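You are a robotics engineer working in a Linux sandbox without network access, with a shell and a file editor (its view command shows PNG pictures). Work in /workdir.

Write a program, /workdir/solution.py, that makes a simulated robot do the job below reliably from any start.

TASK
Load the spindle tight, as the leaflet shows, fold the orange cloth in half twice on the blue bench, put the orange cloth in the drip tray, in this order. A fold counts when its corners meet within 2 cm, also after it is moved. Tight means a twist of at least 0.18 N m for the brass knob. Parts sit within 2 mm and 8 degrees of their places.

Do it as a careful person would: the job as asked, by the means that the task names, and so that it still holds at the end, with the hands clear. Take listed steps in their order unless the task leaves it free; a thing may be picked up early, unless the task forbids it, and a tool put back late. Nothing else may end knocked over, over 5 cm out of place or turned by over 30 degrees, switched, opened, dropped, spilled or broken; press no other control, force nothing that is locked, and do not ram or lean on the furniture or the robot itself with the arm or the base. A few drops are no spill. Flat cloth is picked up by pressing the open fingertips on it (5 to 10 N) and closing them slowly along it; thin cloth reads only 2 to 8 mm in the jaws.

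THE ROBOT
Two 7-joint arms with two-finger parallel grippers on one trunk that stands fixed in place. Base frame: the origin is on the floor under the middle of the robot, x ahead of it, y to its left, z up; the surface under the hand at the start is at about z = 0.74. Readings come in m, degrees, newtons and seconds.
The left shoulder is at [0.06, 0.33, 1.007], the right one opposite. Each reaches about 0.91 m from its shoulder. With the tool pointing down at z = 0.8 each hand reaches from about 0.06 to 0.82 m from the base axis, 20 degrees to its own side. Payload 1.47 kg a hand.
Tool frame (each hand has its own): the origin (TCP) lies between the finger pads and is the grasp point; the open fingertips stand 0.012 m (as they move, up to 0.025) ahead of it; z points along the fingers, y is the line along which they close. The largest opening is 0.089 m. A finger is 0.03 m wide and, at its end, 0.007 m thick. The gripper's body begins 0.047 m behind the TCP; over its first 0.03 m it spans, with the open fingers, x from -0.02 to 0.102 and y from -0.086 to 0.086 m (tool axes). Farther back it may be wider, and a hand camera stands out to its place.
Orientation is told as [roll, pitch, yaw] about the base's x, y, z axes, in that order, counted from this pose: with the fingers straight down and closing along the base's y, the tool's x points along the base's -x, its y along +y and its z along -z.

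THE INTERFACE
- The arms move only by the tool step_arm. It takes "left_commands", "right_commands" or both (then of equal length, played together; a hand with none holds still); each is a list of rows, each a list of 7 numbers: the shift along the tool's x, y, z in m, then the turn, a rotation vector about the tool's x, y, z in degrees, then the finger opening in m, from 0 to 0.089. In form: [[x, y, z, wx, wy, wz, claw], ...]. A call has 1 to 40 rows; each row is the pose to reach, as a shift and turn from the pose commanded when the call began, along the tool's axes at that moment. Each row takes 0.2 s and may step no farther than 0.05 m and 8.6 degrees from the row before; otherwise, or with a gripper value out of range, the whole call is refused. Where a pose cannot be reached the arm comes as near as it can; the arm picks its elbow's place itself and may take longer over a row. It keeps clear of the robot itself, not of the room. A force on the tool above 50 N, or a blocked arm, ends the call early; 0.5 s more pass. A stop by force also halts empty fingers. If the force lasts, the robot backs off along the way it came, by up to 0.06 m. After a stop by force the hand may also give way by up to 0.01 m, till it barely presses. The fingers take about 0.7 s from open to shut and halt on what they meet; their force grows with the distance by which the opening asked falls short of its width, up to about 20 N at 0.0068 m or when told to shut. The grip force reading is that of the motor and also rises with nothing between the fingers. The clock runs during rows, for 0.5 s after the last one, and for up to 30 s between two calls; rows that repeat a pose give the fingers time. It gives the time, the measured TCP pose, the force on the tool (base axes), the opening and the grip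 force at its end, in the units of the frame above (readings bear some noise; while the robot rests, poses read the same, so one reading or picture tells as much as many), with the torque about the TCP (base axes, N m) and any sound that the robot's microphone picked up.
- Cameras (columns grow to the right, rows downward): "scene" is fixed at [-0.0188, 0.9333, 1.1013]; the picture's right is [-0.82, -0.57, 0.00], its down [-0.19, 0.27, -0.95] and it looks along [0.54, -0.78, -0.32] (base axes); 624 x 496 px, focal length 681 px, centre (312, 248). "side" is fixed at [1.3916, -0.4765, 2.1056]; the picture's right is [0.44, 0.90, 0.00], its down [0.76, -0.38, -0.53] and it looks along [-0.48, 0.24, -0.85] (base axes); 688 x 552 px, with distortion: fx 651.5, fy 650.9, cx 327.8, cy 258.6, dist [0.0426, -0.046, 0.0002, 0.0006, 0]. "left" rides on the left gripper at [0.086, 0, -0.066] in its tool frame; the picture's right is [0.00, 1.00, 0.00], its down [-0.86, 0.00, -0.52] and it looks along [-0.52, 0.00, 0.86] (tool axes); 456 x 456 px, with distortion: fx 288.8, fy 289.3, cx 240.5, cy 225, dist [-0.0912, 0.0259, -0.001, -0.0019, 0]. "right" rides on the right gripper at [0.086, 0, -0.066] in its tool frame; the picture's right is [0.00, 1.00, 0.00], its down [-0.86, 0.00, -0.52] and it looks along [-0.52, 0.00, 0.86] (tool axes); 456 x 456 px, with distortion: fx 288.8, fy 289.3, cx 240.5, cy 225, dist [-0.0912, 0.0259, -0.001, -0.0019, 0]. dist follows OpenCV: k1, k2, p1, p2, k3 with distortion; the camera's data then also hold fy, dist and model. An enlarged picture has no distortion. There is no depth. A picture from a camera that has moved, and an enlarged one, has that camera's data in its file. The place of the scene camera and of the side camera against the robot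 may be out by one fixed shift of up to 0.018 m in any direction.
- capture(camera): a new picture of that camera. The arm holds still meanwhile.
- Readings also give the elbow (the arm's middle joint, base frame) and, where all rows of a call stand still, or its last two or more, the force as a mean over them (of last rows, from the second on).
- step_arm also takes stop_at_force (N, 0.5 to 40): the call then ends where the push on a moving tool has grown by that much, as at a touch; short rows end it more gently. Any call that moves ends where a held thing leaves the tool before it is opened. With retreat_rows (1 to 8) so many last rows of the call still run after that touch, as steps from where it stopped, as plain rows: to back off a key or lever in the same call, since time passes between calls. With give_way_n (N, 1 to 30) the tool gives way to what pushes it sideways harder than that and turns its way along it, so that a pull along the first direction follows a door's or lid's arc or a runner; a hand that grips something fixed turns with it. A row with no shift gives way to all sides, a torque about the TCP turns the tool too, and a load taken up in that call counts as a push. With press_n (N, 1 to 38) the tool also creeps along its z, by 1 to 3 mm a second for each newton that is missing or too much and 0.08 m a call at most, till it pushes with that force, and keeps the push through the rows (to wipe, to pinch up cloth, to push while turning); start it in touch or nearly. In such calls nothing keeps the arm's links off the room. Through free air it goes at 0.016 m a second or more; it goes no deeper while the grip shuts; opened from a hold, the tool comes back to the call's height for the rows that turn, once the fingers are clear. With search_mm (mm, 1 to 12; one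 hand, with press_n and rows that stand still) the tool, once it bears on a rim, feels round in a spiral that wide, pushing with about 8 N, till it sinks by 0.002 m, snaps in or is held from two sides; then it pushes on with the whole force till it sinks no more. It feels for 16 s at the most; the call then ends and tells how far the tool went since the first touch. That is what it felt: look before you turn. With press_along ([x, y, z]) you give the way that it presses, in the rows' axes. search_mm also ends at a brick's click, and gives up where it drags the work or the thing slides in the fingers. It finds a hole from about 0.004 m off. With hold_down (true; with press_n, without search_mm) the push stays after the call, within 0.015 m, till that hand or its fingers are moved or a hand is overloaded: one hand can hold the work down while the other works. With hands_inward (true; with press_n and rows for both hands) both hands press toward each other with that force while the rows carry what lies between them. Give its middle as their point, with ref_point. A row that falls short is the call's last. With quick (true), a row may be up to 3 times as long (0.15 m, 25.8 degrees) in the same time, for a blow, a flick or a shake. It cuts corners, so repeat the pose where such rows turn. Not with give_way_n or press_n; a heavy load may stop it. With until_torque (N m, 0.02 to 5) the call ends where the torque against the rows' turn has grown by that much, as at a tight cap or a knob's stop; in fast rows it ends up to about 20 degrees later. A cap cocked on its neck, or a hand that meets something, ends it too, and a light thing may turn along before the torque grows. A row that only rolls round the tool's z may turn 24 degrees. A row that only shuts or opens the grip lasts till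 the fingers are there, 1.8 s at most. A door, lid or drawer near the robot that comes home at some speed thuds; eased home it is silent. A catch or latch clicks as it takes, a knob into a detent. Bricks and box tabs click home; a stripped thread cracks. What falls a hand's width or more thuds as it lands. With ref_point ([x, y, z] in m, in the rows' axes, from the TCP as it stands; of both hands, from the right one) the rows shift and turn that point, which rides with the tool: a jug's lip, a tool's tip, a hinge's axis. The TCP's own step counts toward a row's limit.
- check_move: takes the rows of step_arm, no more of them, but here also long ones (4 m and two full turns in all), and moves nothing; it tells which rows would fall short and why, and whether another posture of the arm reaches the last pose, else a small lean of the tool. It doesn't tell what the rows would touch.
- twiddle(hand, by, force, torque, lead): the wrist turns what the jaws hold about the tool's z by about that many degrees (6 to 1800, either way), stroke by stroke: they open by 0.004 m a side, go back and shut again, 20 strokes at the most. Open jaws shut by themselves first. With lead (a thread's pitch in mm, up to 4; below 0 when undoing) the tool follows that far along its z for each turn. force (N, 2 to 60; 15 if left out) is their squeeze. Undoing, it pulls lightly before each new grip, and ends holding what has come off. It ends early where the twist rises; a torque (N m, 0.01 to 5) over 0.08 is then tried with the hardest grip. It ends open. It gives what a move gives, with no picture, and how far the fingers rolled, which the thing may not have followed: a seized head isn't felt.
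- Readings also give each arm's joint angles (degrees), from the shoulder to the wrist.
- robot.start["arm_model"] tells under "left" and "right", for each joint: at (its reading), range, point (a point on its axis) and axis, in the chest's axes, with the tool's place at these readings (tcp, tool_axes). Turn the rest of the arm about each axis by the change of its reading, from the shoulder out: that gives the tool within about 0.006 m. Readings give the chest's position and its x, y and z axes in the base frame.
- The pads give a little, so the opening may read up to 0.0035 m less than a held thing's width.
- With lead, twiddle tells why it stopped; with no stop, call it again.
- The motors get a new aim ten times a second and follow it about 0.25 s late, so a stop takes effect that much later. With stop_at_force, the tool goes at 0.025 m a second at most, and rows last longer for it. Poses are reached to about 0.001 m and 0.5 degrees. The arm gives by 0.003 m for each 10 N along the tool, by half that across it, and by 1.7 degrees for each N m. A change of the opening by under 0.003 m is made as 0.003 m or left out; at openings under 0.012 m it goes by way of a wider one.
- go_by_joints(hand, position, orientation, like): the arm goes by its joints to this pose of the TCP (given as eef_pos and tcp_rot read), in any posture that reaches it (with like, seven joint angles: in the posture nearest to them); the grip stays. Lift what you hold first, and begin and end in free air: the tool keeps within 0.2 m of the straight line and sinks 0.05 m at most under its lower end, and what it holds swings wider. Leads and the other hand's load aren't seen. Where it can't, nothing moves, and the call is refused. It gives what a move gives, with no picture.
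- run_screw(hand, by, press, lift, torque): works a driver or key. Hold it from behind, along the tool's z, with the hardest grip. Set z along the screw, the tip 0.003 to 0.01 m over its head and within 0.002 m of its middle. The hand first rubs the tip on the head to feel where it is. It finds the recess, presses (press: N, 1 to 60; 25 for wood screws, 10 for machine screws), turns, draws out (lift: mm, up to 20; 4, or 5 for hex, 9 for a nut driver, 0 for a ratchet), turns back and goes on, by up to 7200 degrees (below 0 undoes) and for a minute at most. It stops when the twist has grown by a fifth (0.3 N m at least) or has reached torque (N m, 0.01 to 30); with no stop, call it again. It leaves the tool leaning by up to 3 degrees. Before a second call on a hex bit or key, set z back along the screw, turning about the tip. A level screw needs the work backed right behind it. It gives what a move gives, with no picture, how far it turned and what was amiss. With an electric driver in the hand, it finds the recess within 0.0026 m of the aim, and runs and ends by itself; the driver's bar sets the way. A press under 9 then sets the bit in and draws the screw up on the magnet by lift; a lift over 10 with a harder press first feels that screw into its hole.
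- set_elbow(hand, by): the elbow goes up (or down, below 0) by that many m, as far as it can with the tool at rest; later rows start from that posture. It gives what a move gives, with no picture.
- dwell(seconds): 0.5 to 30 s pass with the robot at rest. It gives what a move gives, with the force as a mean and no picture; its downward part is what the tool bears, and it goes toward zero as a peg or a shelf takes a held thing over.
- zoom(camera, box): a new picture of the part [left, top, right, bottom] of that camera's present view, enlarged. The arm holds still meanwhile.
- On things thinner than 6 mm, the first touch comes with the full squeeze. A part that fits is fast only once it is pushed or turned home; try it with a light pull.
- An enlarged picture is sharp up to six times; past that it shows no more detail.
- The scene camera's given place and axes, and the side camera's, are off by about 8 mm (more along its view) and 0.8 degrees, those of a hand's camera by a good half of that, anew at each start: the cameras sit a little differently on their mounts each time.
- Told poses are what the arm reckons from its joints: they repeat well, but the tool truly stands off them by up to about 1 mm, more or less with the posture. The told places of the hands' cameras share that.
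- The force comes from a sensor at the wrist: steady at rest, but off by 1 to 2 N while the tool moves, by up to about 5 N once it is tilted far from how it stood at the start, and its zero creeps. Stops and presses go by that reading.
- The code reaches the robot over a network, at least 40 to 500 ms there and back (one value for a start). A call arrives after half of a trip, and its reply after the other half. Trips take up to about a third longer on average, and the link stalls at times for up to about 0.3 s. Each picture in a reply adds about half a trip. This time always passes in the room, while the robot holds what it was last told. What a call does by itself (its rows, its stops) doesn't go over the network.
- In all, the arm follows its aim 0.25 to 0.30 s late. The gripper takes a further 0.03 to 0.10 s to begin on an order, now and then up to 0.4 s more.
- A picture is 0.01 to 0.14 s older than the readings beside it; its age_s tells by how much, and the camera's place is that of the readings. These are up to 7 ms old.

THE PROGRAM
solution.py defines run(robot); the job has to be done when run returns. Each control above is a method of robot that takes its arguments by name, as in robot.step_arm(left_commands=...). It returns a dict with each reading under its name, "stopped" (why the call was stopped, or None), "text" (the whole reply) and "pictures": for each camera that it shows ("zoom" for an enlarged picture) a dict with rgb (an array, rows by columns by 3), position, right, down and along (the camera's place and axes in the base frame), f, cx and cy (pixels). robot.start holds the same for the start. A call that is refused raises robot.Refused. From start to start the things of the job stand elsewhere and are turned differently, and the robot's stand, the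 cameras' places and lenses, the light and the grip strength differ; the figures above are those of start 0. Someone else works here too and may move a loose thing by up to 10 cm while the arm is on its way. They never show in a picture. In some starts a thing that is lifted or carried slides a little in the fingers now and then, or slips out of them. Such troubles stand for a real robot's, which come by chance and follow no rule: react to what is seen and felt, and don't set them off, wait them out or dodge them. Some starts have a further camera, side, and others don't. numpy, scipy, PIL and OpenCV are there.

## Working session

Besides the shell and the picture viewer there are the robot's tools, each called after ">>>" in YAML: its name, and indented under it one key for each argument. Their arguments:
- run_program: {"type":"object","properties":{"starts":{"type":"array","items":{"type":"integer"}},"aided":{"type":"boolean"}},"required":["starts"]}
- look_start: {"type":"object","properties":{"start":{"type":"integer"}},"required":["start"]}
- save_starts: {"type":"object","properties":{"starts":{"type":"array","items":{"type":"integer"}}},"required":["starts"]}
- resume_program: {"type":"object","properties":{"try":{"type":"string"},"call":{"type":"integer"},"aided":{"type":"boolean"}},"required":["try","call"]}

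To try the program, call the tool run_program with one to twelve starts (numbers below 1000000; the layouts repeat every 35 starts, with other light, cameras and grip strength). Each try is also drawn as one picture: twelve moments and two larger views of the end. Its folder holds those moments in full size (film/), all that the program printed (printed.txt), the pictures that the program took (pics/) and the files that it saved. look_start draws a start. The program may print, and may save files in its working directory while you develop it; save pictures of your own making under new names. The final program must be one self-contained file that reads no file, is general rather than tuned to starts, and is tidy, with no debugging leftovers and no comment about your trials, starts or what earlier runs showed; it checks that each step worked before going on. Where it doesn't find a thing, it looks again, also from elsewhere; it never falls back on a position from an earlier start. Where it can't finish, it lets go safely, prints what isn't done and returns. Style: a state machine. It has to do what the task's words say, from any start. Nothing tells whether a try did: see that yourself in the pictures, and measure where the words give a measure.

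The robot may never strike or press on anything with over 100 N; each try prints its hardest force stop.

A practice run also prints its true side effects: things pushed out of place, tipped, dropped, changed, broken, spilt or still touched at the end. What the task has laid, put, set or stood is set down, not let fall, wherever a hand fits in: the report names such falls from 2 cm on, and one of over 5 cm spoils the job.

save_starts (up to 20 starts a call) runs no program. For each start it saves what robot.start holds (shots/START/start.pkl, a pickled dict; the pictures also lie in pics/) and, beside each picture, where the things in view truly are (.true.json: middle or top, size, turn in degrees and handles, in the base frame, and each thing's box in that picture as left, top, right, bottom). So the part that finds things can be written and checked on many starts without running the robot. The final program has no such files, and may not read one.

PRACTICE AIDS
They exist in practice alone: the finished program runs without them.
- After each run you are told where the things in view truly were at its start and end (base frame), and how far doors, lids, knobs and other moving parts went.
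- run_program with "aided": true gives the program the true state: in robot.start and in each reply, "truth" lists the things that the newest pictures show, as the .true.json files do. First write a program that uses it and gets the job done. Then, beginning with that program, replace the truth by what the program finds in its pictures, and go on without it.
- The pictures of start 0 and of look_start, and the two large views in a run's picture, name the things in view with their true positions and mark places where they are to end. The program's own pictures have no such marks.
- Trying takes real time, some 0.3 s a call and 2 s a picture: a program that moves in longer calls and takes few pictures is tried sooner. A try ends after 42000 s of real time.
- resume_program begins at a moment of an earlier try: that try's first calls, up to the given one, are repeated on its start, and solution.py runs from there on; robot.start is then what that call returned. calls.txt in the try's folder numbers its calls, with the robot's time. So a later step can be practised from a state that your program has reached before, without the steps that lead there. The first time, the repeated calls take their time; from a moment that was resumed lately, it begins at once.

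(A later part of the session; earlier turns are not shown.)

```bash
cd /workdir && ls && wc -l src/*.py && cat src/a_core.py
```

```text
__pycache__
bld
dbgs
dev
dump.py
dump.txt
dump2.py
ed.py
l2
last
lg
m_scene.png
mk
mk2
mont.py
montn.py
pics
rep
runs
shots
show.py
solution.py
src
start0
tr
v.png
v1.png
  308 src/a_core.py
  110 src/b_view.py
   43 src/c_aided.py
  244 src/c_vision.py
  655 src/d_job.py
   70 src/old_b_view.py
  388 src/old_d_job.py
    5 src/s_cal.py
   19 src/s_pinch.py
   82 src/z_dev.py
 1924 total
"""Loads the dipping spindle, folds the orange cloth twice and lays it in the drip tray.

Lengths are in metres, angles in degrees, places in the base frame unless said otherwise.
"""
from functools import cached_property
from itertools import product
from typing import NamedTuple

import cv2
import numpy as np
from scipy.optimize import least_squares
from scipy.spatial.distance import cdist
from scipy.spatial.transform import Rotation

# ---------------------------------------------------------------------------------------------
# The things of the job
# ---------------------------------------------------------------------------------------------

LEFT, RIGHT = 'left', 'right'
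UP = np.array([0.0, 0.0, 1.0])
BENCH = 0.74
SHAFT_TIP = BENCH + 0.110
TRAVEL = SHAFT_TIP + 0.04           # fingertips at this height clear all but the leaflet
LEAFLET_WIDTH, LEAFLET_HEIGHT, LEAFLET_DEPTH, LEAFLET_LEAN = 0.42, 0.265, 0.2, 30.0
TRAY_SIDE, TRAY_HEIGHT = 0.225, 0.02
THREAD_PITCH_MM = 1.25
KNOB_NECK_RADIUS, KNOB_NECK_HEIGHT = 0.008, 0.011
CLOTH_SIDE = 0.292


class Kind(NamedTuple):
    """A round thing. Standing, it shows round edges of the radii `rings`, at least this clearly."""
    name: str
    radius: float
    height: float
    rings: tuple
    clarity: float = 0.55


DISC = Kind('spindle', 0.035, 0.008, (0.035,), 0.33)
SPACER = Kind('spacer', 0.008, 0.014, (0.0042, 0.0084))
LARGE = Kind('large stator', 0.024, 0.020, (0.0041, 0.0086))
MEDIUM = Kind('medium stator', 0.020, 0.017, (0.0041, 0.0086))
SMALL = Kind('small stator', 0.016, 0.015, (0.0041, 0.0086))
KNOB = Kind('knob', 0.013, 0.023, (0.0121,), 0.63)
KINDS = (DISC, SPACER, LARGE, MEDIUM, SMALL, KNOB)
STACK = (SPACER, LARGE, SPACER, MEDIUM, SPACER, SMALL, KNOB)     # the leaflet's order


class Thing:
    """A round thing, where it was last seen, and the way its axis points from foot to top."""

    def __init__(self, kind, place, axis=UP):
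        self.kind, self.place, self.axis = kind, at(place, BENCH), axis

    @property
    def stands(self):
        return self.axis[2] > 0.5

    @property
    def height(self):
        return self.kind.height if self.axis[2] else 2 * self.kind.radius

    @property
    def centre(self):
        return self.place + UP * self.height / 2


class Hold(NamedTuple):
    """A part in the left hand: its foot in the tool's frame, and the lean that has that lowest."""
    kind: Kind
    width: float
    foot: np.ndarray
    lean: float
    upright: bool


class Trouble(Exception):
    """A step did not work out."""


# ---------------------------------------------------------------------------------------------
# Geometry of the hand
# ---------------------------------------------------------------------------------------------

CAMERA_PLACE = np.array([0.086, 0.0, -0.066])
CAMERA_TILT = 31.1


def at(point, z):
    return np.array([point[0], point[1], z])


def unit(vector):
    return vector / np.linalg.norm(vector)


def heading(vector):
    return np.degrees(np.arctan2(vector[1], vector[0]))


def direction(angle):
    return np.array([np.cos(np.radians(angle)), np.sin(np.radians(angle)), 0.0])


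def tool_axes(roll, pitch, yaw):
    turn = Rotation.from_euler('xyz', [roll, pitch, yaw], degrees=True)
    return turn.as_matrix() @ np.diag([-1.0, 1.0, -1.0])


def finger_reach(width):
    """How far the fingertips stand ahead of the TCP; they swing on 55 mm links."""
    return np.sqrt(0.055 ** 2 - (width / 2 - 0.009) ** 2) - 0.030


class Pose(NamedTuple):
    """TCP and opening. At yaw 0 the camera is on the robot's side; lean tips the hand toward it."""
    point: np.ndarray
    yaw: float
    lean: float
    width: float

    @property
    def axes(self):
        return tool_axes(0.0, -self.lean, self.yaw)

    @classmethod
    def placing(cls, own, point, yaw, lean, width):
        """The pose that brings `own`, a point in the tool's frame, to `point`."""
        return cls(point - tool_axes(0.0, -lean, yaw) @ own, yaw, lean, width)

    @classmethod
    def tips(cls, point, yaw, lean, width):
        """The pose whose lowest fingertip edge is at `point`."""
        return cls.placing([0.012 * np.sign(lean), 0.0, finger_reach(width)], point, yaw, lean, width)

    def moved(self, shift):
        return self._replace(point=self.point + shift)

    def opened(self, width):
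        return self._replace(width=width)

    def toward(self, other, share):
        return Pose(*(a + (b - a) * share for a, b in zip(self, other)))

    def outline(self):
        """Points all over the hand, for clearance checks."""
        half, tip = self.width / 2, finger_reach(self.width)
        boxes = [((-0.015, 0.015), (half, half + 0.008), (tip - 0.012, tip)),
                 ((-0.015, 0.015), (half, half + 0.016), (tip - 0.040, tip - 0.012)),
                 ((-0.015, 0.015), (0.0, half + 0.030), (-0.047, tip - 0.040)),
                 ((-0.020, 0.020), (0.0, 0.080), (-0.077, -0.047)),
                 ((-0.040, 0.040), (0.0, 0.075), (-0.160, -0.077)),
                 ((-0.060, 0.090), (0.0, 0.020), (-0.140, -0.100)),
                 ((0.070, 0.105), (0.0, 0.015), (-0.100, -0.055)),
                 ((-0.045, 0.045), (0.045, 0.045), (-0.280, -0.160))]
        points = np.vstack([np.mgrid[tuple(slice(a, b, 1j * (2 + (b - a) // 0.009)) for a, b in box)]
                            .reshape(3, -1).T for box in boxes])
        return np.vstack([points, points * [1, -1, 1]]) @ self.axes.T + self.point


# ---------------------------------------------------------------------------------------------
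# The arms
# ---------------------------------------------------------------------------------------------

class Arms:
    """Plays paths of poses and keeps track of what each arm was last told."""

    def __init__(self, robot):
        self.robot, self.reply = robot, robot.start
        self.shoulder, self.aim, self.aim_axes = {}, {}, {}
        for hand in (LEFT, RIGHT):
            self.shoulder[hand] = np.add(robot.start['chest position'],
                                         robot.start['arm_model'][hand]['point'][0])
            self.aim[hand] = Pose(self.point(hand), 0.0, 0.0, min(self.width(hand), 0.089))
            self.take_reading(hand)

    def call(self, name, **arguments):
        try:
            reply = getattr(self.robot, name)(**arguments)
        except self.robot.Refused as refusal:
            raise Trouble(f'{name} was refused') from refusal
        if 'left_eef_pos' in reply:
            self.reply = reply
        return reply

    def point(self, hand):
        return np.array(self.reply[hand + '_eef_pos'], float)

    def axes(self, hand):
        return tool_axes(*self.reply[hand + '_tcp_rot'])

    def width(self, hand):
        return self.reply[hand + '_gripper_width']

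    def lift_force(self, hand):
        return self.reply[hand + '_wrist_force'][2]

    def azimuth(self, hand, point):
        return heading(np.subtract(point[:2], self.shoulder[hand][:2]))

    def wound(self, hand, pose):
        """The same pose, its yaw counted within the one full turn that the last joint allows."""
        stop = self.azimuth(hand, pose.point)
        return pose._replace(yaw=stop + (pose.yaw - stop) % 360)

    def reaches(self, hand, pose):
        """Whether the pose keeps off the stretched and the folded arm and the last joint's stops."""
        along = pose.axes[:, 2]
        flange = pose.point - 0.247 * along
        outward = direction(self.azimuth(hand, flange))
        wrist = flange - 0.076 * unit(outward - (outward @ along) * along)
        turn = (pose.yaw - self.azimuth(hand, pose.point)) % 360
        return 0.19 < np.linalg.norm(wrist - self.shoulder[hand]) < 0.638 and 14 < turn < 346

    def take_reading(self, hand):
        """Takes the measured pose for the commanded one."""
        point, axes = self.point(hand), self.axes(hand)
        near = self.azimuth(hand, point) + 180 + self.reply[hand + '_joint angles'][6]
        yaw = near + (heading(axes[:, 1]) - 90 - near + 180) % 360 - 180
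        lean = heading([-axes[2, 2], axes[:, 2] @ direction(yaw)])
        self.aim[hand], self.aim_axes[hand] = Pose(point, yaw, lean, self.aim[hand].width), axes

    def error(self, hand, pose):
        turn = Rotation.from_matrix(self.axes(hand).T @ pose.axes).magnitude()
        return np.linalg.norm(self.point(hand) - pose.point), np.degrees(turn)

    def play(self, paths, step=0.04, ramp=0, hold=0, **options):
        """Moves the hands through their waypoints together; returns why it stopped early, or None.

        A row covers `step` at most. With `ramp`, each leg takes so many rows and the fingers move
        evenly over them; `hold` repeats the last pose.
        """
        tracks = [{hand: self.aim[hand] for hand in paths}]
        for goals in zip(*paths.values()):
            legs = {hand: (tracks[-1][hand], goal) for hand, goal in zip(paths, goals)}
            count = int(np.ceil(max(max(np.linalg.norm(b.point - a.point) / step, ramp, 1,
                                        np.hypot(b.yaw - a.yaw, b.lean - a.lean) / 7.5)
                                    for a, b in legs.values())))
            tracks += [{hand: (a if ramp else a.opened(b.width)).toward(b, row / count)
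                        for hand, (a, b) in legs.items()} for row in range(1, count + 1)]
        tracks = tracks[1:] + tracks[-1:] * hold
        turns = any(abs(row[hand].yaw - self.aim[hand].yaw) > 150 for row in tracks for hand in row)
        size = 20 if turns else 40
        for first in range(0, len(tracks), size):
            stopped = self._send(tracks[first:first + size], options)
            if stopped:
                return stopped
        return None

    def _send(self, rows, options):
        commands = {}
        for hand in rows[0]:
            origin, back = self.aim[hand].point, self.aim_axes[hand].T
            commands[hand + '_commands'] = [
                [*(back @ (row[hand].point - origin)).tolist(),
                 *Rotation.from_matrix(back @ row[hand].axes).as_rotvec(degrees=True).tolist(),
                 float(row[hand].width)] for row in rows]
        stopped = self.call('step_arm', **commands, **options)['stopped']
        for hand in rows[0]:
            pose = rows[-1][hand]
            if stopped:
                pose = min((row[hand] for row in rows[::-1]),
                           key=lambda pose: np.dot(self.error(hand, pose), [1, 0.001]))
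            if stopped or 'press_n' in options:
                pose = pose._replace(point=self.point(hand))
            self.aim[hand], self.aim_axes[hand] = pose, pose.axes
        return stopped

    def move(self, hand, *poses, **options):
        return self.play({hand: poses}, **options)

    def sweep(self, paths, **options):
        """Plays paths that have to be run to their end."""
        stopped = self.play(paths, **options)
        if stopped:
            raise Trouble(stopped)
        for hand, poses in paths.items():
            distance, turn = self.error(hand, poses[-1])
            if distance > 0.008 or turn > 3:
                self.take_reading(hand)
                raise Trouble(f'the {hand} arm fell short')

    def go(self, hand, *poses, **options):
        self.sweep({hand: poses}, **options)

    def settle(self, hand, pose):
        """Goes to a pose in free air and takes out what is left of the error."""
        self.go(hand, pose, hold=1)
        distance, turn = self.error(hand, pose)
        if distance > 0.0005 or turn > 0.5:
            self.take_reading(hand)
            self.go(hand, pose, hold=1)

    def grip(self, hand, width):
        for _ in range(3):
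            if not self.move(hand, self.aim[hand].opened(width)):
                return

    def swing(self, hand, pose, wrist=80):
        """Goes by the joints to a pose high in free air, into the posture with the elbow up."""
        pose = self.wound(hand, pose)
        azimuth = self.azimuth(hand, pose.point)
        like = [azimuth, 0, 0, 120, 0, wrist, np.clip(pose.yaw - azimuth - 180, -170, 170)]
        self.call('go_by_joints', hand=hand, position=pose.point.tolist(),
                  orientation=[0.0, float(-pose.lean), float((pose.yaw + 180) % 360 - 180)],
                  like=[float(angle) for angle in like])
        self.aim[hand], self.aim_axes[hand] = pose.opened(self.aim[hand].width), pose.axes
```

```bash
cd /workdir && cat src/b_view.py src/z_dev.py; cat bld l2 lg tr ed.py
```

```text
# ---------------------------------------------------------------------------------------------
# Pictures
# ---------------------------------------------------------------------------------------------

class View:
    """A picture with its camera; `fix` is the mount's error (shift, turn) in the camera's axes."""

    def __init__(self, picture, fix):
        self.picture = picture
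        told = np.array([picture['right'], picture['down'], picture['along']], float).T
        self.centre = picture['position'] + told @ fix[:3]
        self.axes = told @ Rotation.from_rotvec(fix[3:]).as_matrix()
        self.focal = np.array([picture['f'], picture.get('fy', picture['f'])])
        self.middle = np.array([picture['cx'], picture['cy']])
        self.bend = np.array(picture.get('dist', np.zeros(5)), float)

    def pixels(self, points):
        local = (points - self.centre) @ self.axes
        x, y = np.moveaxis(np.clip(local[..., :2] / np.maximum(local[..., 2:], 1e-6), -3, 3), -1, 0)
        k1, k2, p1, p2, k3 = self.bend
        r2 = x * x + y * y
        radial = 1 + r2 * (k1 + r2 * (k2 + r2 * k3))
        bent = np.stack([x * radial + 2 * p1 * x * y + p2 * (r2 + 2 * x * x),
                         y * radial + 2 * p2 * x * y + p1 * (r2 + 2 * y * y)], -1)
        return (bent * self.focal + self.middle).astype(np.float32)

    def sample(self, image, points, outside=0.0):
        """The image's values at a two-dimensional array of points."""
        return cv2.remap(image, self.pixels(points), None, cv2.INTER_LINEAR, borderValue=outside)

    def sight_line(self, point):
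        return point + np.linspace(0, 1, 100)[:, None] * (self.centre - point)

    @cached_property
    def shade(self):
        return np.log(cv2.GaussianBlur(self.picture['rgb'].astype(np.float32), (0, 0), 0.7) + 8)

    @cached_property
    def tints(self):
        """Blueness, greenness and lightness, each counted from the bench's."""
        red, green, blue = np.moveaxis(self.shade, -1, 0)
        tints = np.dstack([blue - red, green - red, (red + green + blue) / 3])
        lit = tints[tints[..., 2] >= min(np.log(45), np.median(tints[..., 2]))]
        bench = np.median(lit[lit[:, 0] > np.percentile(lit[:, 0], 90) - 0.12], axis=0)
        return np.moveaxis(tints - np.maximum(bench, np.float32([0.17, 0.1, 0])), -1, 0)

    @cached_property
    def bench(self):
        blue, green, light = self.tints
        return np.clip((blue + 0.22) / 0.12, 0, 1) * (light > -0.7) * (green < 0.15 + blue / 2)

    @cached_property
    def cloth(self):
        blue, green, light = self.tints
        size = int(self.focal[0] * 0.006 / (self.centre[2] - BENCH)) * 2 + 1
        orange = ((blue < -0.7) & (green < -0.42) & (light > -1.0)).astype(np.float32)
        return cv2.morphologyEx(orange, cv2.MORPH_OPEN, np.ones((size, size), np.uint8))

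    @cached_property
    def brass(self):
        blue, green, _ = self.tints
        return ((blue < -0.55) & (green > -0.42)).astype(np.float32)

    @cached_property
    def clutter(self):
        """Whatever is neither bench nor cloth."""
        return 1 - np.maximum(self.bench, cv2.dilate(self.cloth, np.ones((3, 3), np.uint8)))


class Eyes:
    """The hand cameras."""

    def __init__(self, arms):
        self.arms = arms
        self.fix = {hand: np.zeros(6) for hand in (LEFT, RIGHT)}

    def look(self, hand):
        return View(self.arms.call('capture', camera=hand)['pictures'][hand], self.fix[hand])

    def close_up(self, hand, point, size):
        """An enlarged picture of what lies within `size` of the point."""
        lens, axes = self.arms.robot.start['pictures'][hand], self.arms.axes(hand)
        sin, cos = np.sin(np.radians(CAMERA_TILT)), np.cos(np.radians(CAMERA_TILT))
        local = np.array([[0, 1, 0], [-cos, 0, -sin], [-sin, 0, cos]]) @ (
            axes.T @ (point - self.arms.point(hand)) - CAMERA_PLACE)
        middle = local[:2] / local[2] * lens['f'] + [lens['cx'], lens['cy']]
        half = min(lens['f'] * size / local[2], 220)
        middle = np.clip(middle, half, np.array(lens['rgb'].shape[1::-1]) - half)
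        box = [int(round(value)) for value in (*(middle - half), *(middle + half))]
        return View(self.arms.call('zoom', camera=hand, box=box)['pictures']['zoom'], self.fix[hand])

    def calibrate(self, hand, sightings):
        """Fits the mount's error to (view, point) sightings of one point; returns that point."""
        def misfit(guess):
            terms = [guess[:3] / 0.008, guess[3:6] / 0.008]
            for view, point in sightings:
                fixed = View(view.picture, guess[:6])
                ray = fixed.axes @ view.axes.T @ (point - view.centre)
                seen = fixed.centre + ray * (point[2] - fixed.centre[2]) / ray[2]
                terms.append((seen[:2] - guess[6:]) / 0.0004)
            return np.concatenate(terms)

        fit = least_squares(misfit, np.r_[self.fix[hand], sightings[-1][1][:2]], x_scale=0.001)
        note('calibration misfit', np.abs(fit.fun).max())
        if np.abs(fit.fun).max() > 4:
            raise Trouble('the sightings do not agree')
        self.fix[hand] = fit.x[:6]
        return at(fit.x[6:], BENCH)


import pickle, traceback, builtins
np.set_printoptions(precision=4, suppress=True, linewidth=200)
LOG = open('dbg.txt', 'w'); TRACE = open('trace.txt', 'w'); PICS = []; STATE = {}
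NAMES = {'dipping spindle': DISC, 'white spacer': SPACER, 'large stator': LARGE, 'medium stator': MEDIUM, 'small stator': SMALL, 'brass knob': KNOB}
def note(*a): builtins.print(*[round(float(x), 4) if isinstance(x, (float, np.floating)) else x for x in a], file=LOG, flush=True)
def print(*a): note('PRINT', *a)
def mm(x): return np.round(np.asarray(x, float) * 1000, 1).tolist()
def tag(view, name, **k):
    view.picture['log'].update(tag=name, **k); T = view.picture.get('truth') or []
    if name == 'cloth' and k['cloth']:
        c = Cloth(*k['cloth']); s = f'cloth {np.round(c.middle[:2], 3)} yaw {c.yaw:.0f} size {mm([c.length, c.width])}'
        for t in T:
            if t['name'] == 'orange cloth':
                C = (np.array(t['own_corners']) - c.middle) @ np.array([c.ahead, c.left]).T; D = np.linalg.norm(np.array(t['own_corners'])[:, None] - np.array(t['own_corners']), axis=2)
                s += f' own {np.round(C * 1000).astype(int).tolist()} near {np.sort(D, 1)[:, 1].max() * 1000:.0f} far {D.max() * 1000:.0f}'
        note(s)
    if k.get('tray'):
        for t in T:
            if t['name'] == 'drip tray' and 'centre' in t: note('tray', np.round(k['tray'][0][:2], 3), k['tray'][1], 'err', mm((k['tray'][0] - t['centre'])[:2]), round((k['tray'][1] - t['yaw'] + 45) % 90 - 45))
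class Spy:
    def __init__(s, robot): s.r = robot; s.start = robot.start; s.Refused = robot.Refused; s.n = 0; s.last = robot.start
    def __getattr__(s, name):
        def call(**k):
            try: r = getattr(s.r, name)(**k)
            except s.Refused as e: note('REFUSED', name, str(e)[:300]); raise
            s.n += 1
            if 'left_eef_pos' in r:
                s.last = r
                for h in ('left', 'right'):
                    if h + '_commands' in k or k.get('hand') == h: builtins.print(s.n, r['time_s'], name, h[0], len(k.get(h + '_commands', [])), {a: b for a, b in k.items() if a in ('press_n', 'stop_at_force', 'search_mm')} or '', r[h + '_eef_pos'], r[h + '_tcp_rot'], r[h + '_wrist_force'], r[h + '_gripper_width'], r[h + '_grip_force'], [round(x) for x in r[h + '_joint angles']], (r['stopped'] or '')[:40], file=TRACE, flush=True)
            if r.get('stopped') and 'as much as was asked' not in r['stopped'] and name != 'twiddle': note('  !', s.n, r['stopped'][:120])
            if name == 'twiddle': note('  twiddle', k['by'], k['torque'], r.get('fingers rolled'), (r['stopped'] or '')[-28:], round(r['left_joint angles'][6]))
            for x in r['text'].split('\n'):
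                if x.startswith('sound') or 'heard' in x or 'microphone' in x: note('  sound', s.n, x[:100])
            if 'search_mm' in k: note('  search', s.n, [x for x in r['text'].split('\n') if not x.startswith(('left_', 'right_', 'time_s', 'chest')) and 'joints allow' not in x])
            if name in ('capture', 'zoom'):
                p = r['pictures'][k['camera'] if name == 'capture' else 'zoom']; p['truth'] = r.get('truth')
                e = dict(n=s.n, cam=k['camera'], kind_of=name, box=k.get('box'), state=STATE.get('state'), fix=STATE['job'].eyes.fix[k['camera']].copy() if k['camera'] in (LEFT, RIGHT) else None, pic={a: b for a, b in p.items() if a not in ('rgb', 'truth')}, png=cv2.imencode('.png', p['rgb'])[1], truth=r.get('truth'),
                         read={a: b for a, b in s.last.items() if a.startswith(('left', 'right'))}); PICS.append(e); p['log'] = e
            return r
        return call
def nearest(T, kind, place): return min((t for t in T or [] if NAMES.get(t['name']) is kind), key=lambda t: np.linalg.norm((t['centre'] - place)[:2]), default=None)
def traced(f):
    def g(self):
        STATE['state'] = f.__name__; note(f'[{self.arms.robot.n}]', f.__name__, self.arms.reply['time_s']); r = f(self)
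        if f.__name__ == 'calibrate': x = self.eyes.fix[LEFT]; note('fix', mm(x[:3]), np.round(np.degrees(x[3:]), 2))
        if f.__name__ == 'survey':
            T = [t for v in self.views for t in v.picture['truth'] or []]; E = [(th, nearest(T, th.kind, th.place)) for th in self.loose + [self.spindle]]
            note('seen', len(self.views), 'views', len(self.loose), 'missing', [k.name for k in self.missing()], 'maxerr', max([round(1000 * np.linalg.norm((th.place - t['centre'])[:2])) for th, t in E if t] + [0]), [(th.kind.name, np.round(th.place[:2], 3), np.round(th.axis, 2), t and t['tilt']) for th, t in E if not th.stands or t and 10 < t['tilt'] < 170] or '')
        return r
    g.__name__ = f.__name__; return g
for _n in ('wake recover give_up survey calibrate fetch put_down feel_stack thread hold_base start_knob screw_down inspect_cloth fold_once fold_again stow inspect_tray spread').split():
    if hasattr(Job, _n): setattr(Job, _n, traced(getattr(Job, _n)))
_spot, _identify, _slide = Job.spot, identify, Job.slide_down_shaft
def spot(self, thing, reach=0.012):
    guess = thing.place.copy(); n = len(PICS)
    try: return _spot(self, thing, reach)
    finally:
        e = PICS[-1]; e.update(tag='locate', kind=thing.kind.name, guess=guess, found=thing.place.copy(), axis=thing.axis); t = nearest(e['truth'], thing.kind, guess)
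        if t and self.calibrated:
            err = (thing.place - t['centre'])[:2]; STATE.setdefault('errs', []).append(np.linalg.norm(err))
            if np.linalg.norm(err) > 0.002: note('  spot err', e['n'], thing.kind.name, mm(err))
        if self.held and e['truth']:
            t = min((t for t in e['truth'] if NAMES.get(t['name']) is self.held.kind and t['centre'][2] > 0.85), key=lambda t: np.linalg.norm(t['centre'] - self.foot()), default=None)
            if t:
                err = np.array(t['centre']) - UP * self.held.kind.height / 2 - self.foot()
                if np.linalg.norm(err) > 0.0025 or t['tilt'] > 2: note('  held err', mm(err), t['tilt'])
Job.spot = spot
def identify(view, guess):
    r = _identify(view, guess); view.picture['log'].update(tag='identify', guess=guess, kind=r and r.kind.name); return r
def slide(self):
    _slide(self); STATE.setdefault('seats', []).append(self.foot()[2] - self.stack_top)
Job.slide_down_shaft = slide
def run(robot):
    spy = Spy(robot); job = STATE['job'] = Job(spy)
    try: (START(job) if 'START' in globals() else job.run())
    except Exception:
        note('\n'.join(x for x in traceback.format_exc().split('\n') if x.strip(' ~^'))[-400:])
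    note('seats', mm(STATE.get('seats', [])), 'spot errs', mm(np.percentile(STATE.get('errs', [0]), [50, 100])), 'time', job.arms.reply['time_s'], 'pics', len(PICS))
    pickle.dump(PICS, open('log.pkl', 'wb'))
#!/bin/bash
# bld file...: joins src files into solution.py
cd /workdir; f=""; for a in "$@"; do f="$f src/$a.py"; done; cat $f > solution.py; python3 -m py_compile solution.py
#!/bin/bash
cd /workdir; ./lg $1 "twiddle|seen . views . missing \[\] maxerr [0-9]\$|it sank|misfit [01]\.|far 41|fix |knob top -?0.000|tray \[|sound|held thing left the tool; the|spindle is loaded tight and${2:+|$2}" | sed 's/^ *//; s/the left tool went since the first touch: //; s/\[\([0-9]*\)\][a-z_]* /\1 /; s/, /,/g' | cut -c1-130
#!/usr/bin/env python3
"""lg RUN [grep-out regex]: compact debug logs"""
import sys,glob,re
for d in sorted(glob.glob(f'/workdir/runs/{sys.argv[1]}_start*'),key=lambda d:int(d.split('start')[1])):
    print('##',d.split('start')[1]); st=''
    for l in open(d+'/dbg.txt'):
        l=l.rstrip()
        if l.startswith('['): st=l.split(' ')[0]+l.split(' ')[1][:6]; continue
        if len(sys.argv)>2 and re.search(sys.argv[2],l): continue
        print(st,l[:200]); st=''
#!/bin/bash
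# tr RUN FROM TO
awk -v a=$2 -v b=$3 '$1>=a && $1<=b' /workdir/runs/$1/trace.txt | sed 's/step_arm//; s/stopped in row/S/; s/([a-z]* hand)//; s/stop_at_force/sf/; s/, /,/g' | cut -c1-150
A,B,C,D,Z=('/workdir/src/%s.py'%n for n in ('a_core','b_view','c_vision','d_job','z_dev'))
def sub(f,a,b):
    s=open(f).read(); assert s.count(a)==1,(f,s.count(a),a); open(f,'w').write(s.replace(a,b))
def between(f,a,b,new):
    s=open(f).read(); i=s.index(a); j=s.index(b,i) if b else len(s); open(f,'w').write(s[:i]+new+s[j:])
```

```bash
cd /workdir && cat src/c_vision.py
```

```text
# ---------------------------------------------------------------------------------------------
# Finding round things
# ---------------------------------------------------------------------------------------------

def grid(middle, half, step, yaw=0.0):
    """A level square of points; its first index runs along the heading `yaw`."""
    ticks = np.arange(-round(half / step), round(half / step) + 1) * step
    return middle + ticks[:, None, None] * direction(yaw) + ticks[:, None] * direction(yaw + 90)


def band(inner, outer):
    """Weights that average over a ring of so many cells, and each cell's bearing from its middle."""
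    ticks = np.arange(-int(outer + 1), int(outer + 1) + 1)
    cells = np.add.outer(ticks, 1j * ticks)
    weights = np.clip(np.minimum(np.abs(cells) - inner, outer - np.abs(cells)) + 0.5, 0, 1)
    return weights / weights.sum(), np.angle(cells)


def peak(score):
    return np.unravel_index(score.argmax(), score.shape)


def footprints(view, kind, points, step):
    """How well a standing thing of this kind at each point would fill its outline, and no more."""
    solid = np.minimum(*(view.sample(view.clutter, points + UP * share * kind.height, 0.5)
                         for share in (0.4, 1.0)))
    radius, gap = kind.radius / step, 0.001 / step
    whole, rim, round_it = (cv2.filter2D(solid, -1, band(inner, outer)[0]) for inner, outer in (
        (-1, radius - gap), (radius - 4 * gap, radius - gap), (radius + 1.5 * gap, radius + 4.5 * gap)))
    return np.minimum(whole, rim) - round_it


def trace_ring(view, centre, radius, reach=0.001):
    """The points of the sharpest edge near a level circle."""
    rays = np.array([direction(angle) for angle in range(0, 360, 5)])
    offsets = np.linspace(-reach, reach, 33)
    colours = np.exp(view.sample(view.shade, centre + rays[:, None] * (radius + offsets)[:, None]))
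    steep = np.linalg.norm(np.gradient(colours, axis=1), axis=2)
    best = steep.max(1)
    weights = np.maximum(steep - 0.6 * best[:, None], 1e-9)
    edge = centre + rays * (radius + weights @ offsets / weights.sum(1))[:, None]
    return edge[best >= 0.3 * np.median(best)]


def find_rings(view, radii, centre, reach):
    """The middle of level concentric edges within `reach` of `centre`, and how clear they are."""
    step = 0.0003 + 0.005 * radii[-1]
    points = grid(centre, radii[-1] + reach + 4 * step, step)
    along, across = np.gradient(cv2.GaussianBlur(view.sample(view.shade, points), (0, 0), 1), axis=(0, 1))
    edges = ((along + 1j * across) ** 2).mean(-1)       # squared, so either polarity counts
    edges /= np.abs(edges) + 0.02 ** 2
    score = 0
    for radius in radii:
        weights, bearing = band(radius / step - 1, radius / step + 1)
        score += (cv2.filter2D(edges.real, -1, weights * np.cos(2 * bearing))
                  + cv2.filter2D(edges.imag, -1, weights * np.sin(2 * bearing))) / len(radii)
    score[np.linalg.norm(points - centre, axis=2) > reach] = 0
    centre = points[peak(score)]
    edge = [trace_ring(view, centre, radius)[:, :2] for radius in radii]
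    fit = least_squares(lambda x: np.concatenate([np.hypot(*(ring - x[:2]).T) - radius * x[2]
                                                  for ring, radius in zip(edge, radii)]),
                        [*centre[:2], 1.0], loss='soft_l1', f_scale=1e-4, x_scale=[1e-3, 1e-3, 0.1])
    return at(fit.x, centre[2]), score.max()


def find_standing(view, kind, guess, reach=0.012):
    """The thing of this kind that stands on one of its ends near `guess`, or None."""
    def is_brass(centre):
        return view.sample(view.brass, grid(centre, 0.008, 0.0005)).mean() > 0.2

    top = at(guess, BENCH + kind.height)
    if kind is KNOB:
        neck, score = find_rings(view, (SPACER.rings[0], KNOB_NECK_RADIUS), top, reach + 0.005)
        if score > SPACER.clarity:
            return Thing(kind, neck, -UP) if is_brass(neck) else None
    centre, score = find_rings(view, kind.rings, top, reach)
    if score > kind.clarity and (kind in (DISC, KNOB) or not is_brass(centre)):
        return Thing(kind, centre)
    return None


def silhouette(view, thing, points, step):
    """The cells of the grid `points` that a lying thing hides."""
    kind, turn = thing.kind, np.linspace(0, 2 * np.pi, 32)[:, None]
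    rim = np.cos(turn) * np.cross(UP, thing.axis) + np.sin(turn) * UP
    neck = KNOB_NECK_HEIGHT if kind is KNOB else 0.0
    mask = np.zeros(points.shape[:2], np.uint8)
    for radius, ends in ((kind.radius, (neck, kind.height)), (KNOB_NECK_RADIUS, (0.0, neck))):
        rays = np.vstack([thing.centre + thing.axis * (end - kind.height / 2) + radius * rim
                          for end in ends]) - view.centre
        cast = view.centre + rays * (points[0, 0, 2] - view.centre[2]) / rays[:, 2:]
        cells = np.round((cast - points[0, 0])[:, 1::-1] / step * 16).astype(np.int32)
        cv2.fillConvexPoly(mask, cv2.convexHull(cells), 1, shift=4)
    return mask


def find_lying(view, kinds, guess, reach=0.012):
    """The thing of one of these kinds that lies on its side near `guess`, or None."""
    step, fits = 0.0004, []
    for kind in kinds:
        middle = at(guess, BENCH + kind.radius)
        points = grid(middle, 1.7 * kind.radius + 0.004, step)
        clutter = view.sample(view.clutter, grid(middle, 1.7 * kind.radius + 0.004 + reach, step), 0.5)
        for yaw in range(0, 360 if kind is KNOB else 180, 5):
            mask = silhouette(view, Thing(kind, guess, direction(yaw)), points, step)
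            inner, outer = mask - cv2.erode(mask, None, iterations=4), cv2.dilate(mask, None, iterations=4) - mask
            weights = (mask / mask.sum() + inner / inner.sum()) / 2 - outer / outer.sum()
            score = cv2.matchTemplate(clutter, weights.astype(np.float32), cv2.TM_CCORR)
            shift = (np.array(peak(score)) - (len(score) - 1) / 2) * step
            fits.append((score.max(), Thing(kind, guess + at(shift, 0), direction(yaw))))
    score, thing = max(fits, key=lambda fit: fit[0])
    return thing if score > 0.6 else None


def identify(view, guess):
    """The thing that a close-up shows near `guess`, or None."""
    points, fits = grid(guess, 0.055, 0.0006), []
    for kind in KINDS:
        score = footprints(view, kind, points, 0.0006)
        score[np.linalg.norm(points - guess, axis=2) > 0.012] = 0
        fits.append((score.max(), kind, points[peak(score)]))
    for score, kind, place in sorted(fits, key=lambda fit: -fit[0]):
        thing = find_standing(view, kind, place, 0.005) if score > 0.35 else None
        if thing:
            return thing
    return find_lying(view, set(STACK), guess)


def find_spots(view, middle, half):
    """The places within `half` of `middle` where something round seems to be, the clearest first."""
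    points, spots = grid(middle, half, 0.002), []
    scores = np.array([footprints(view, kind, points, 0.002) for kind in KINDS])
    while scores.max() > 0.48:
        which, *cell = peak(scores)
        spots.append(points[tuple(cell)])
        for score, kind in zip(scores, KINDS):
            score[np.linalg.norm(points - spots[-1], axis=2) < KINDS[which].radius + 0.8 * kind.radius] = 0
    return spots


# ---------------------------------------------------------------------------------------------
# Finding the leaflet, the cloth and the tray
# ---------------------------------------------------------------------------------------------

class Leaflet(NamedTuple):
    """The middle of the leaflet's front edge on the bench, and the level way that it leans."""
    place: np.ndarray
    yaw: float

    def distance(self, points):
        side, depth, height = np.array([direction(self.yaw + 90), direction(self.yaw), UP]) @ (
            points - self.place).T
        lean = np.radians(LEAFLET_LEAN)
        return np.max([height * np.sin(lean) - depth * np.cos(lean), depth - LEAFLET_DEPTH,
                       np.abs(side) - LEAFLET_WIDTH / 2, height - LEAFLET_HEIGHT], axis=0).min()


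def best_turned(score_of, middle, half, step, yaws):
    """The score, place and yaw of the highest peak of `score_of` over turned grids."""
    fits = []
    for yaw in yaws:
        points = grid(middle, half, step, yaw)
        score = score_of(points)
        fits.append((score.max(), points[peak(score)], yaw))
    return max(fits, key=lambda fit: fit[0])


def find_leaflet(view, middle):
    """Looks for a long straight edge with the bench before it and white paper behind it."""
    paper, step = view.clutter * (view.tints[2] > -0.1), 0.003

    def score_of(points):
        edge = np.roll(view.sample(paper, points), -1, 0) * np.roll(view.sample(view.bench, points), 1, 0)
        return cv2.blur(edge, (round(LEAFLET_WIDTH / step), 1), borderType=cv2.BORDER_CONSTANT)

    score, place, yaw = best_turned(score_of, middle, 0.36, step, np.arange(-40.0, 41.0))
    return Leaflet(place, yaw) if score > 0.35 else None


def find_tray(view, middle):
    """The tray's middle on the bench and its yaw, or None."""
    step = 0.003
    inner, outer = (2 * round(side / step / 2) + 1 for side in (TRAY_SIDE - 0.004, TRAY_SIDE + 0.03))

    def score_of(points):
        clutter = view.sample(view.clutter, points, 0.5)
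        round_it = (cv2.boxFilter(clutter, -1, (outer, outer), normalize=False)
                    - cv2.boxFilter(clutter, -1, (inner, inner), normalize=False))
        return (cv2.blur(view.sample(1 - view.bench, points, 0.5), (inner, inner))
                - round_it / (outer ** 2 - inner ** 2))

    score, place, yaw = best_turned(score_of, at(middle, BENCH + TRAY_HEIGHT), 0.33, step,
                                    np.arange(-45.0, 45.0, 1.5))
    return (at(place, BENCH), yaw) if score > 0.55 else None


class Cloth(NamedTuple):
    """The rectangle that the cloth covers; `yaw` is the heading of its length, roughly ahead."""
    middle: np.ndarray
    yaw: float
    length: float
    width: float

    @property
    def ahead(self):
        return direction(self.yaw)

    @property
    def left(self):
        return direction(self.yaw + 90)

    def measures(self, length, width):
        """Whether it covers these shares of its side."""
        excess = np.array([self.length - length * CLOTH_SIDE, self.width - width * CLOTH_SIDE])
        return -0.02 < excess.min() and excess.max() < 0.025


def find_cloth(view, middle, thickness=0.002):
    """The cloth within sight, or None."""
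    step = 0.0015
    points = grid(at(middle, BENCH + thickness), 0.42, step)
    mask = (view.sample(view.cloth, points) > 0.5).astype(np.uint8)
    outlines = cv2.findContours(mask, cv2.RETR_EXTERNAL, cv2.CHAIN_APPROX_NONE)[0]
    outline = max(outlines, key=cv2.contourArea, default=None)
    if outline is None or cv2.contourArea(outline) * step ** 2 < 0.004:
        return None
    edge = points[outline[:, 0, 1], outline[:, 0, 0]]
    yaw = (45 - cv2.minAreaRect(outline)[2]) % 90 - 45
    axes = np.array([direction(yaw), direction(yaw + 90), UP])
    low, high = np.percentile(edge @ axes.T, [8, 92], axis=0)
    return Cloth(at((low + high) / 2 @ axes, BENCH), yaw, *(high - low + step)[:2])


def cloth_has_moved(before, now, margin):
    """Whether the cloth's edges differ by more than `margin` between two views."""
    step = 0.003
    points = grid(at(now.centre, BENCH + 0.002), 0.21, step)
    block = np.ones((2 * round(margin / step) + 1,) * 2, np.uint8)
    changed = sum((cv2.erode(before.sample(was, points), block) * now.sample(has, points)).sum()
                  for was, has in ((before.bench, now.cloth), (before.cloth, now.bench)))
    note('changed cm2', changed * step ** 2 * 1e4) if changed > 10 else None
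    return changed * step ** 2 > 0.001
```

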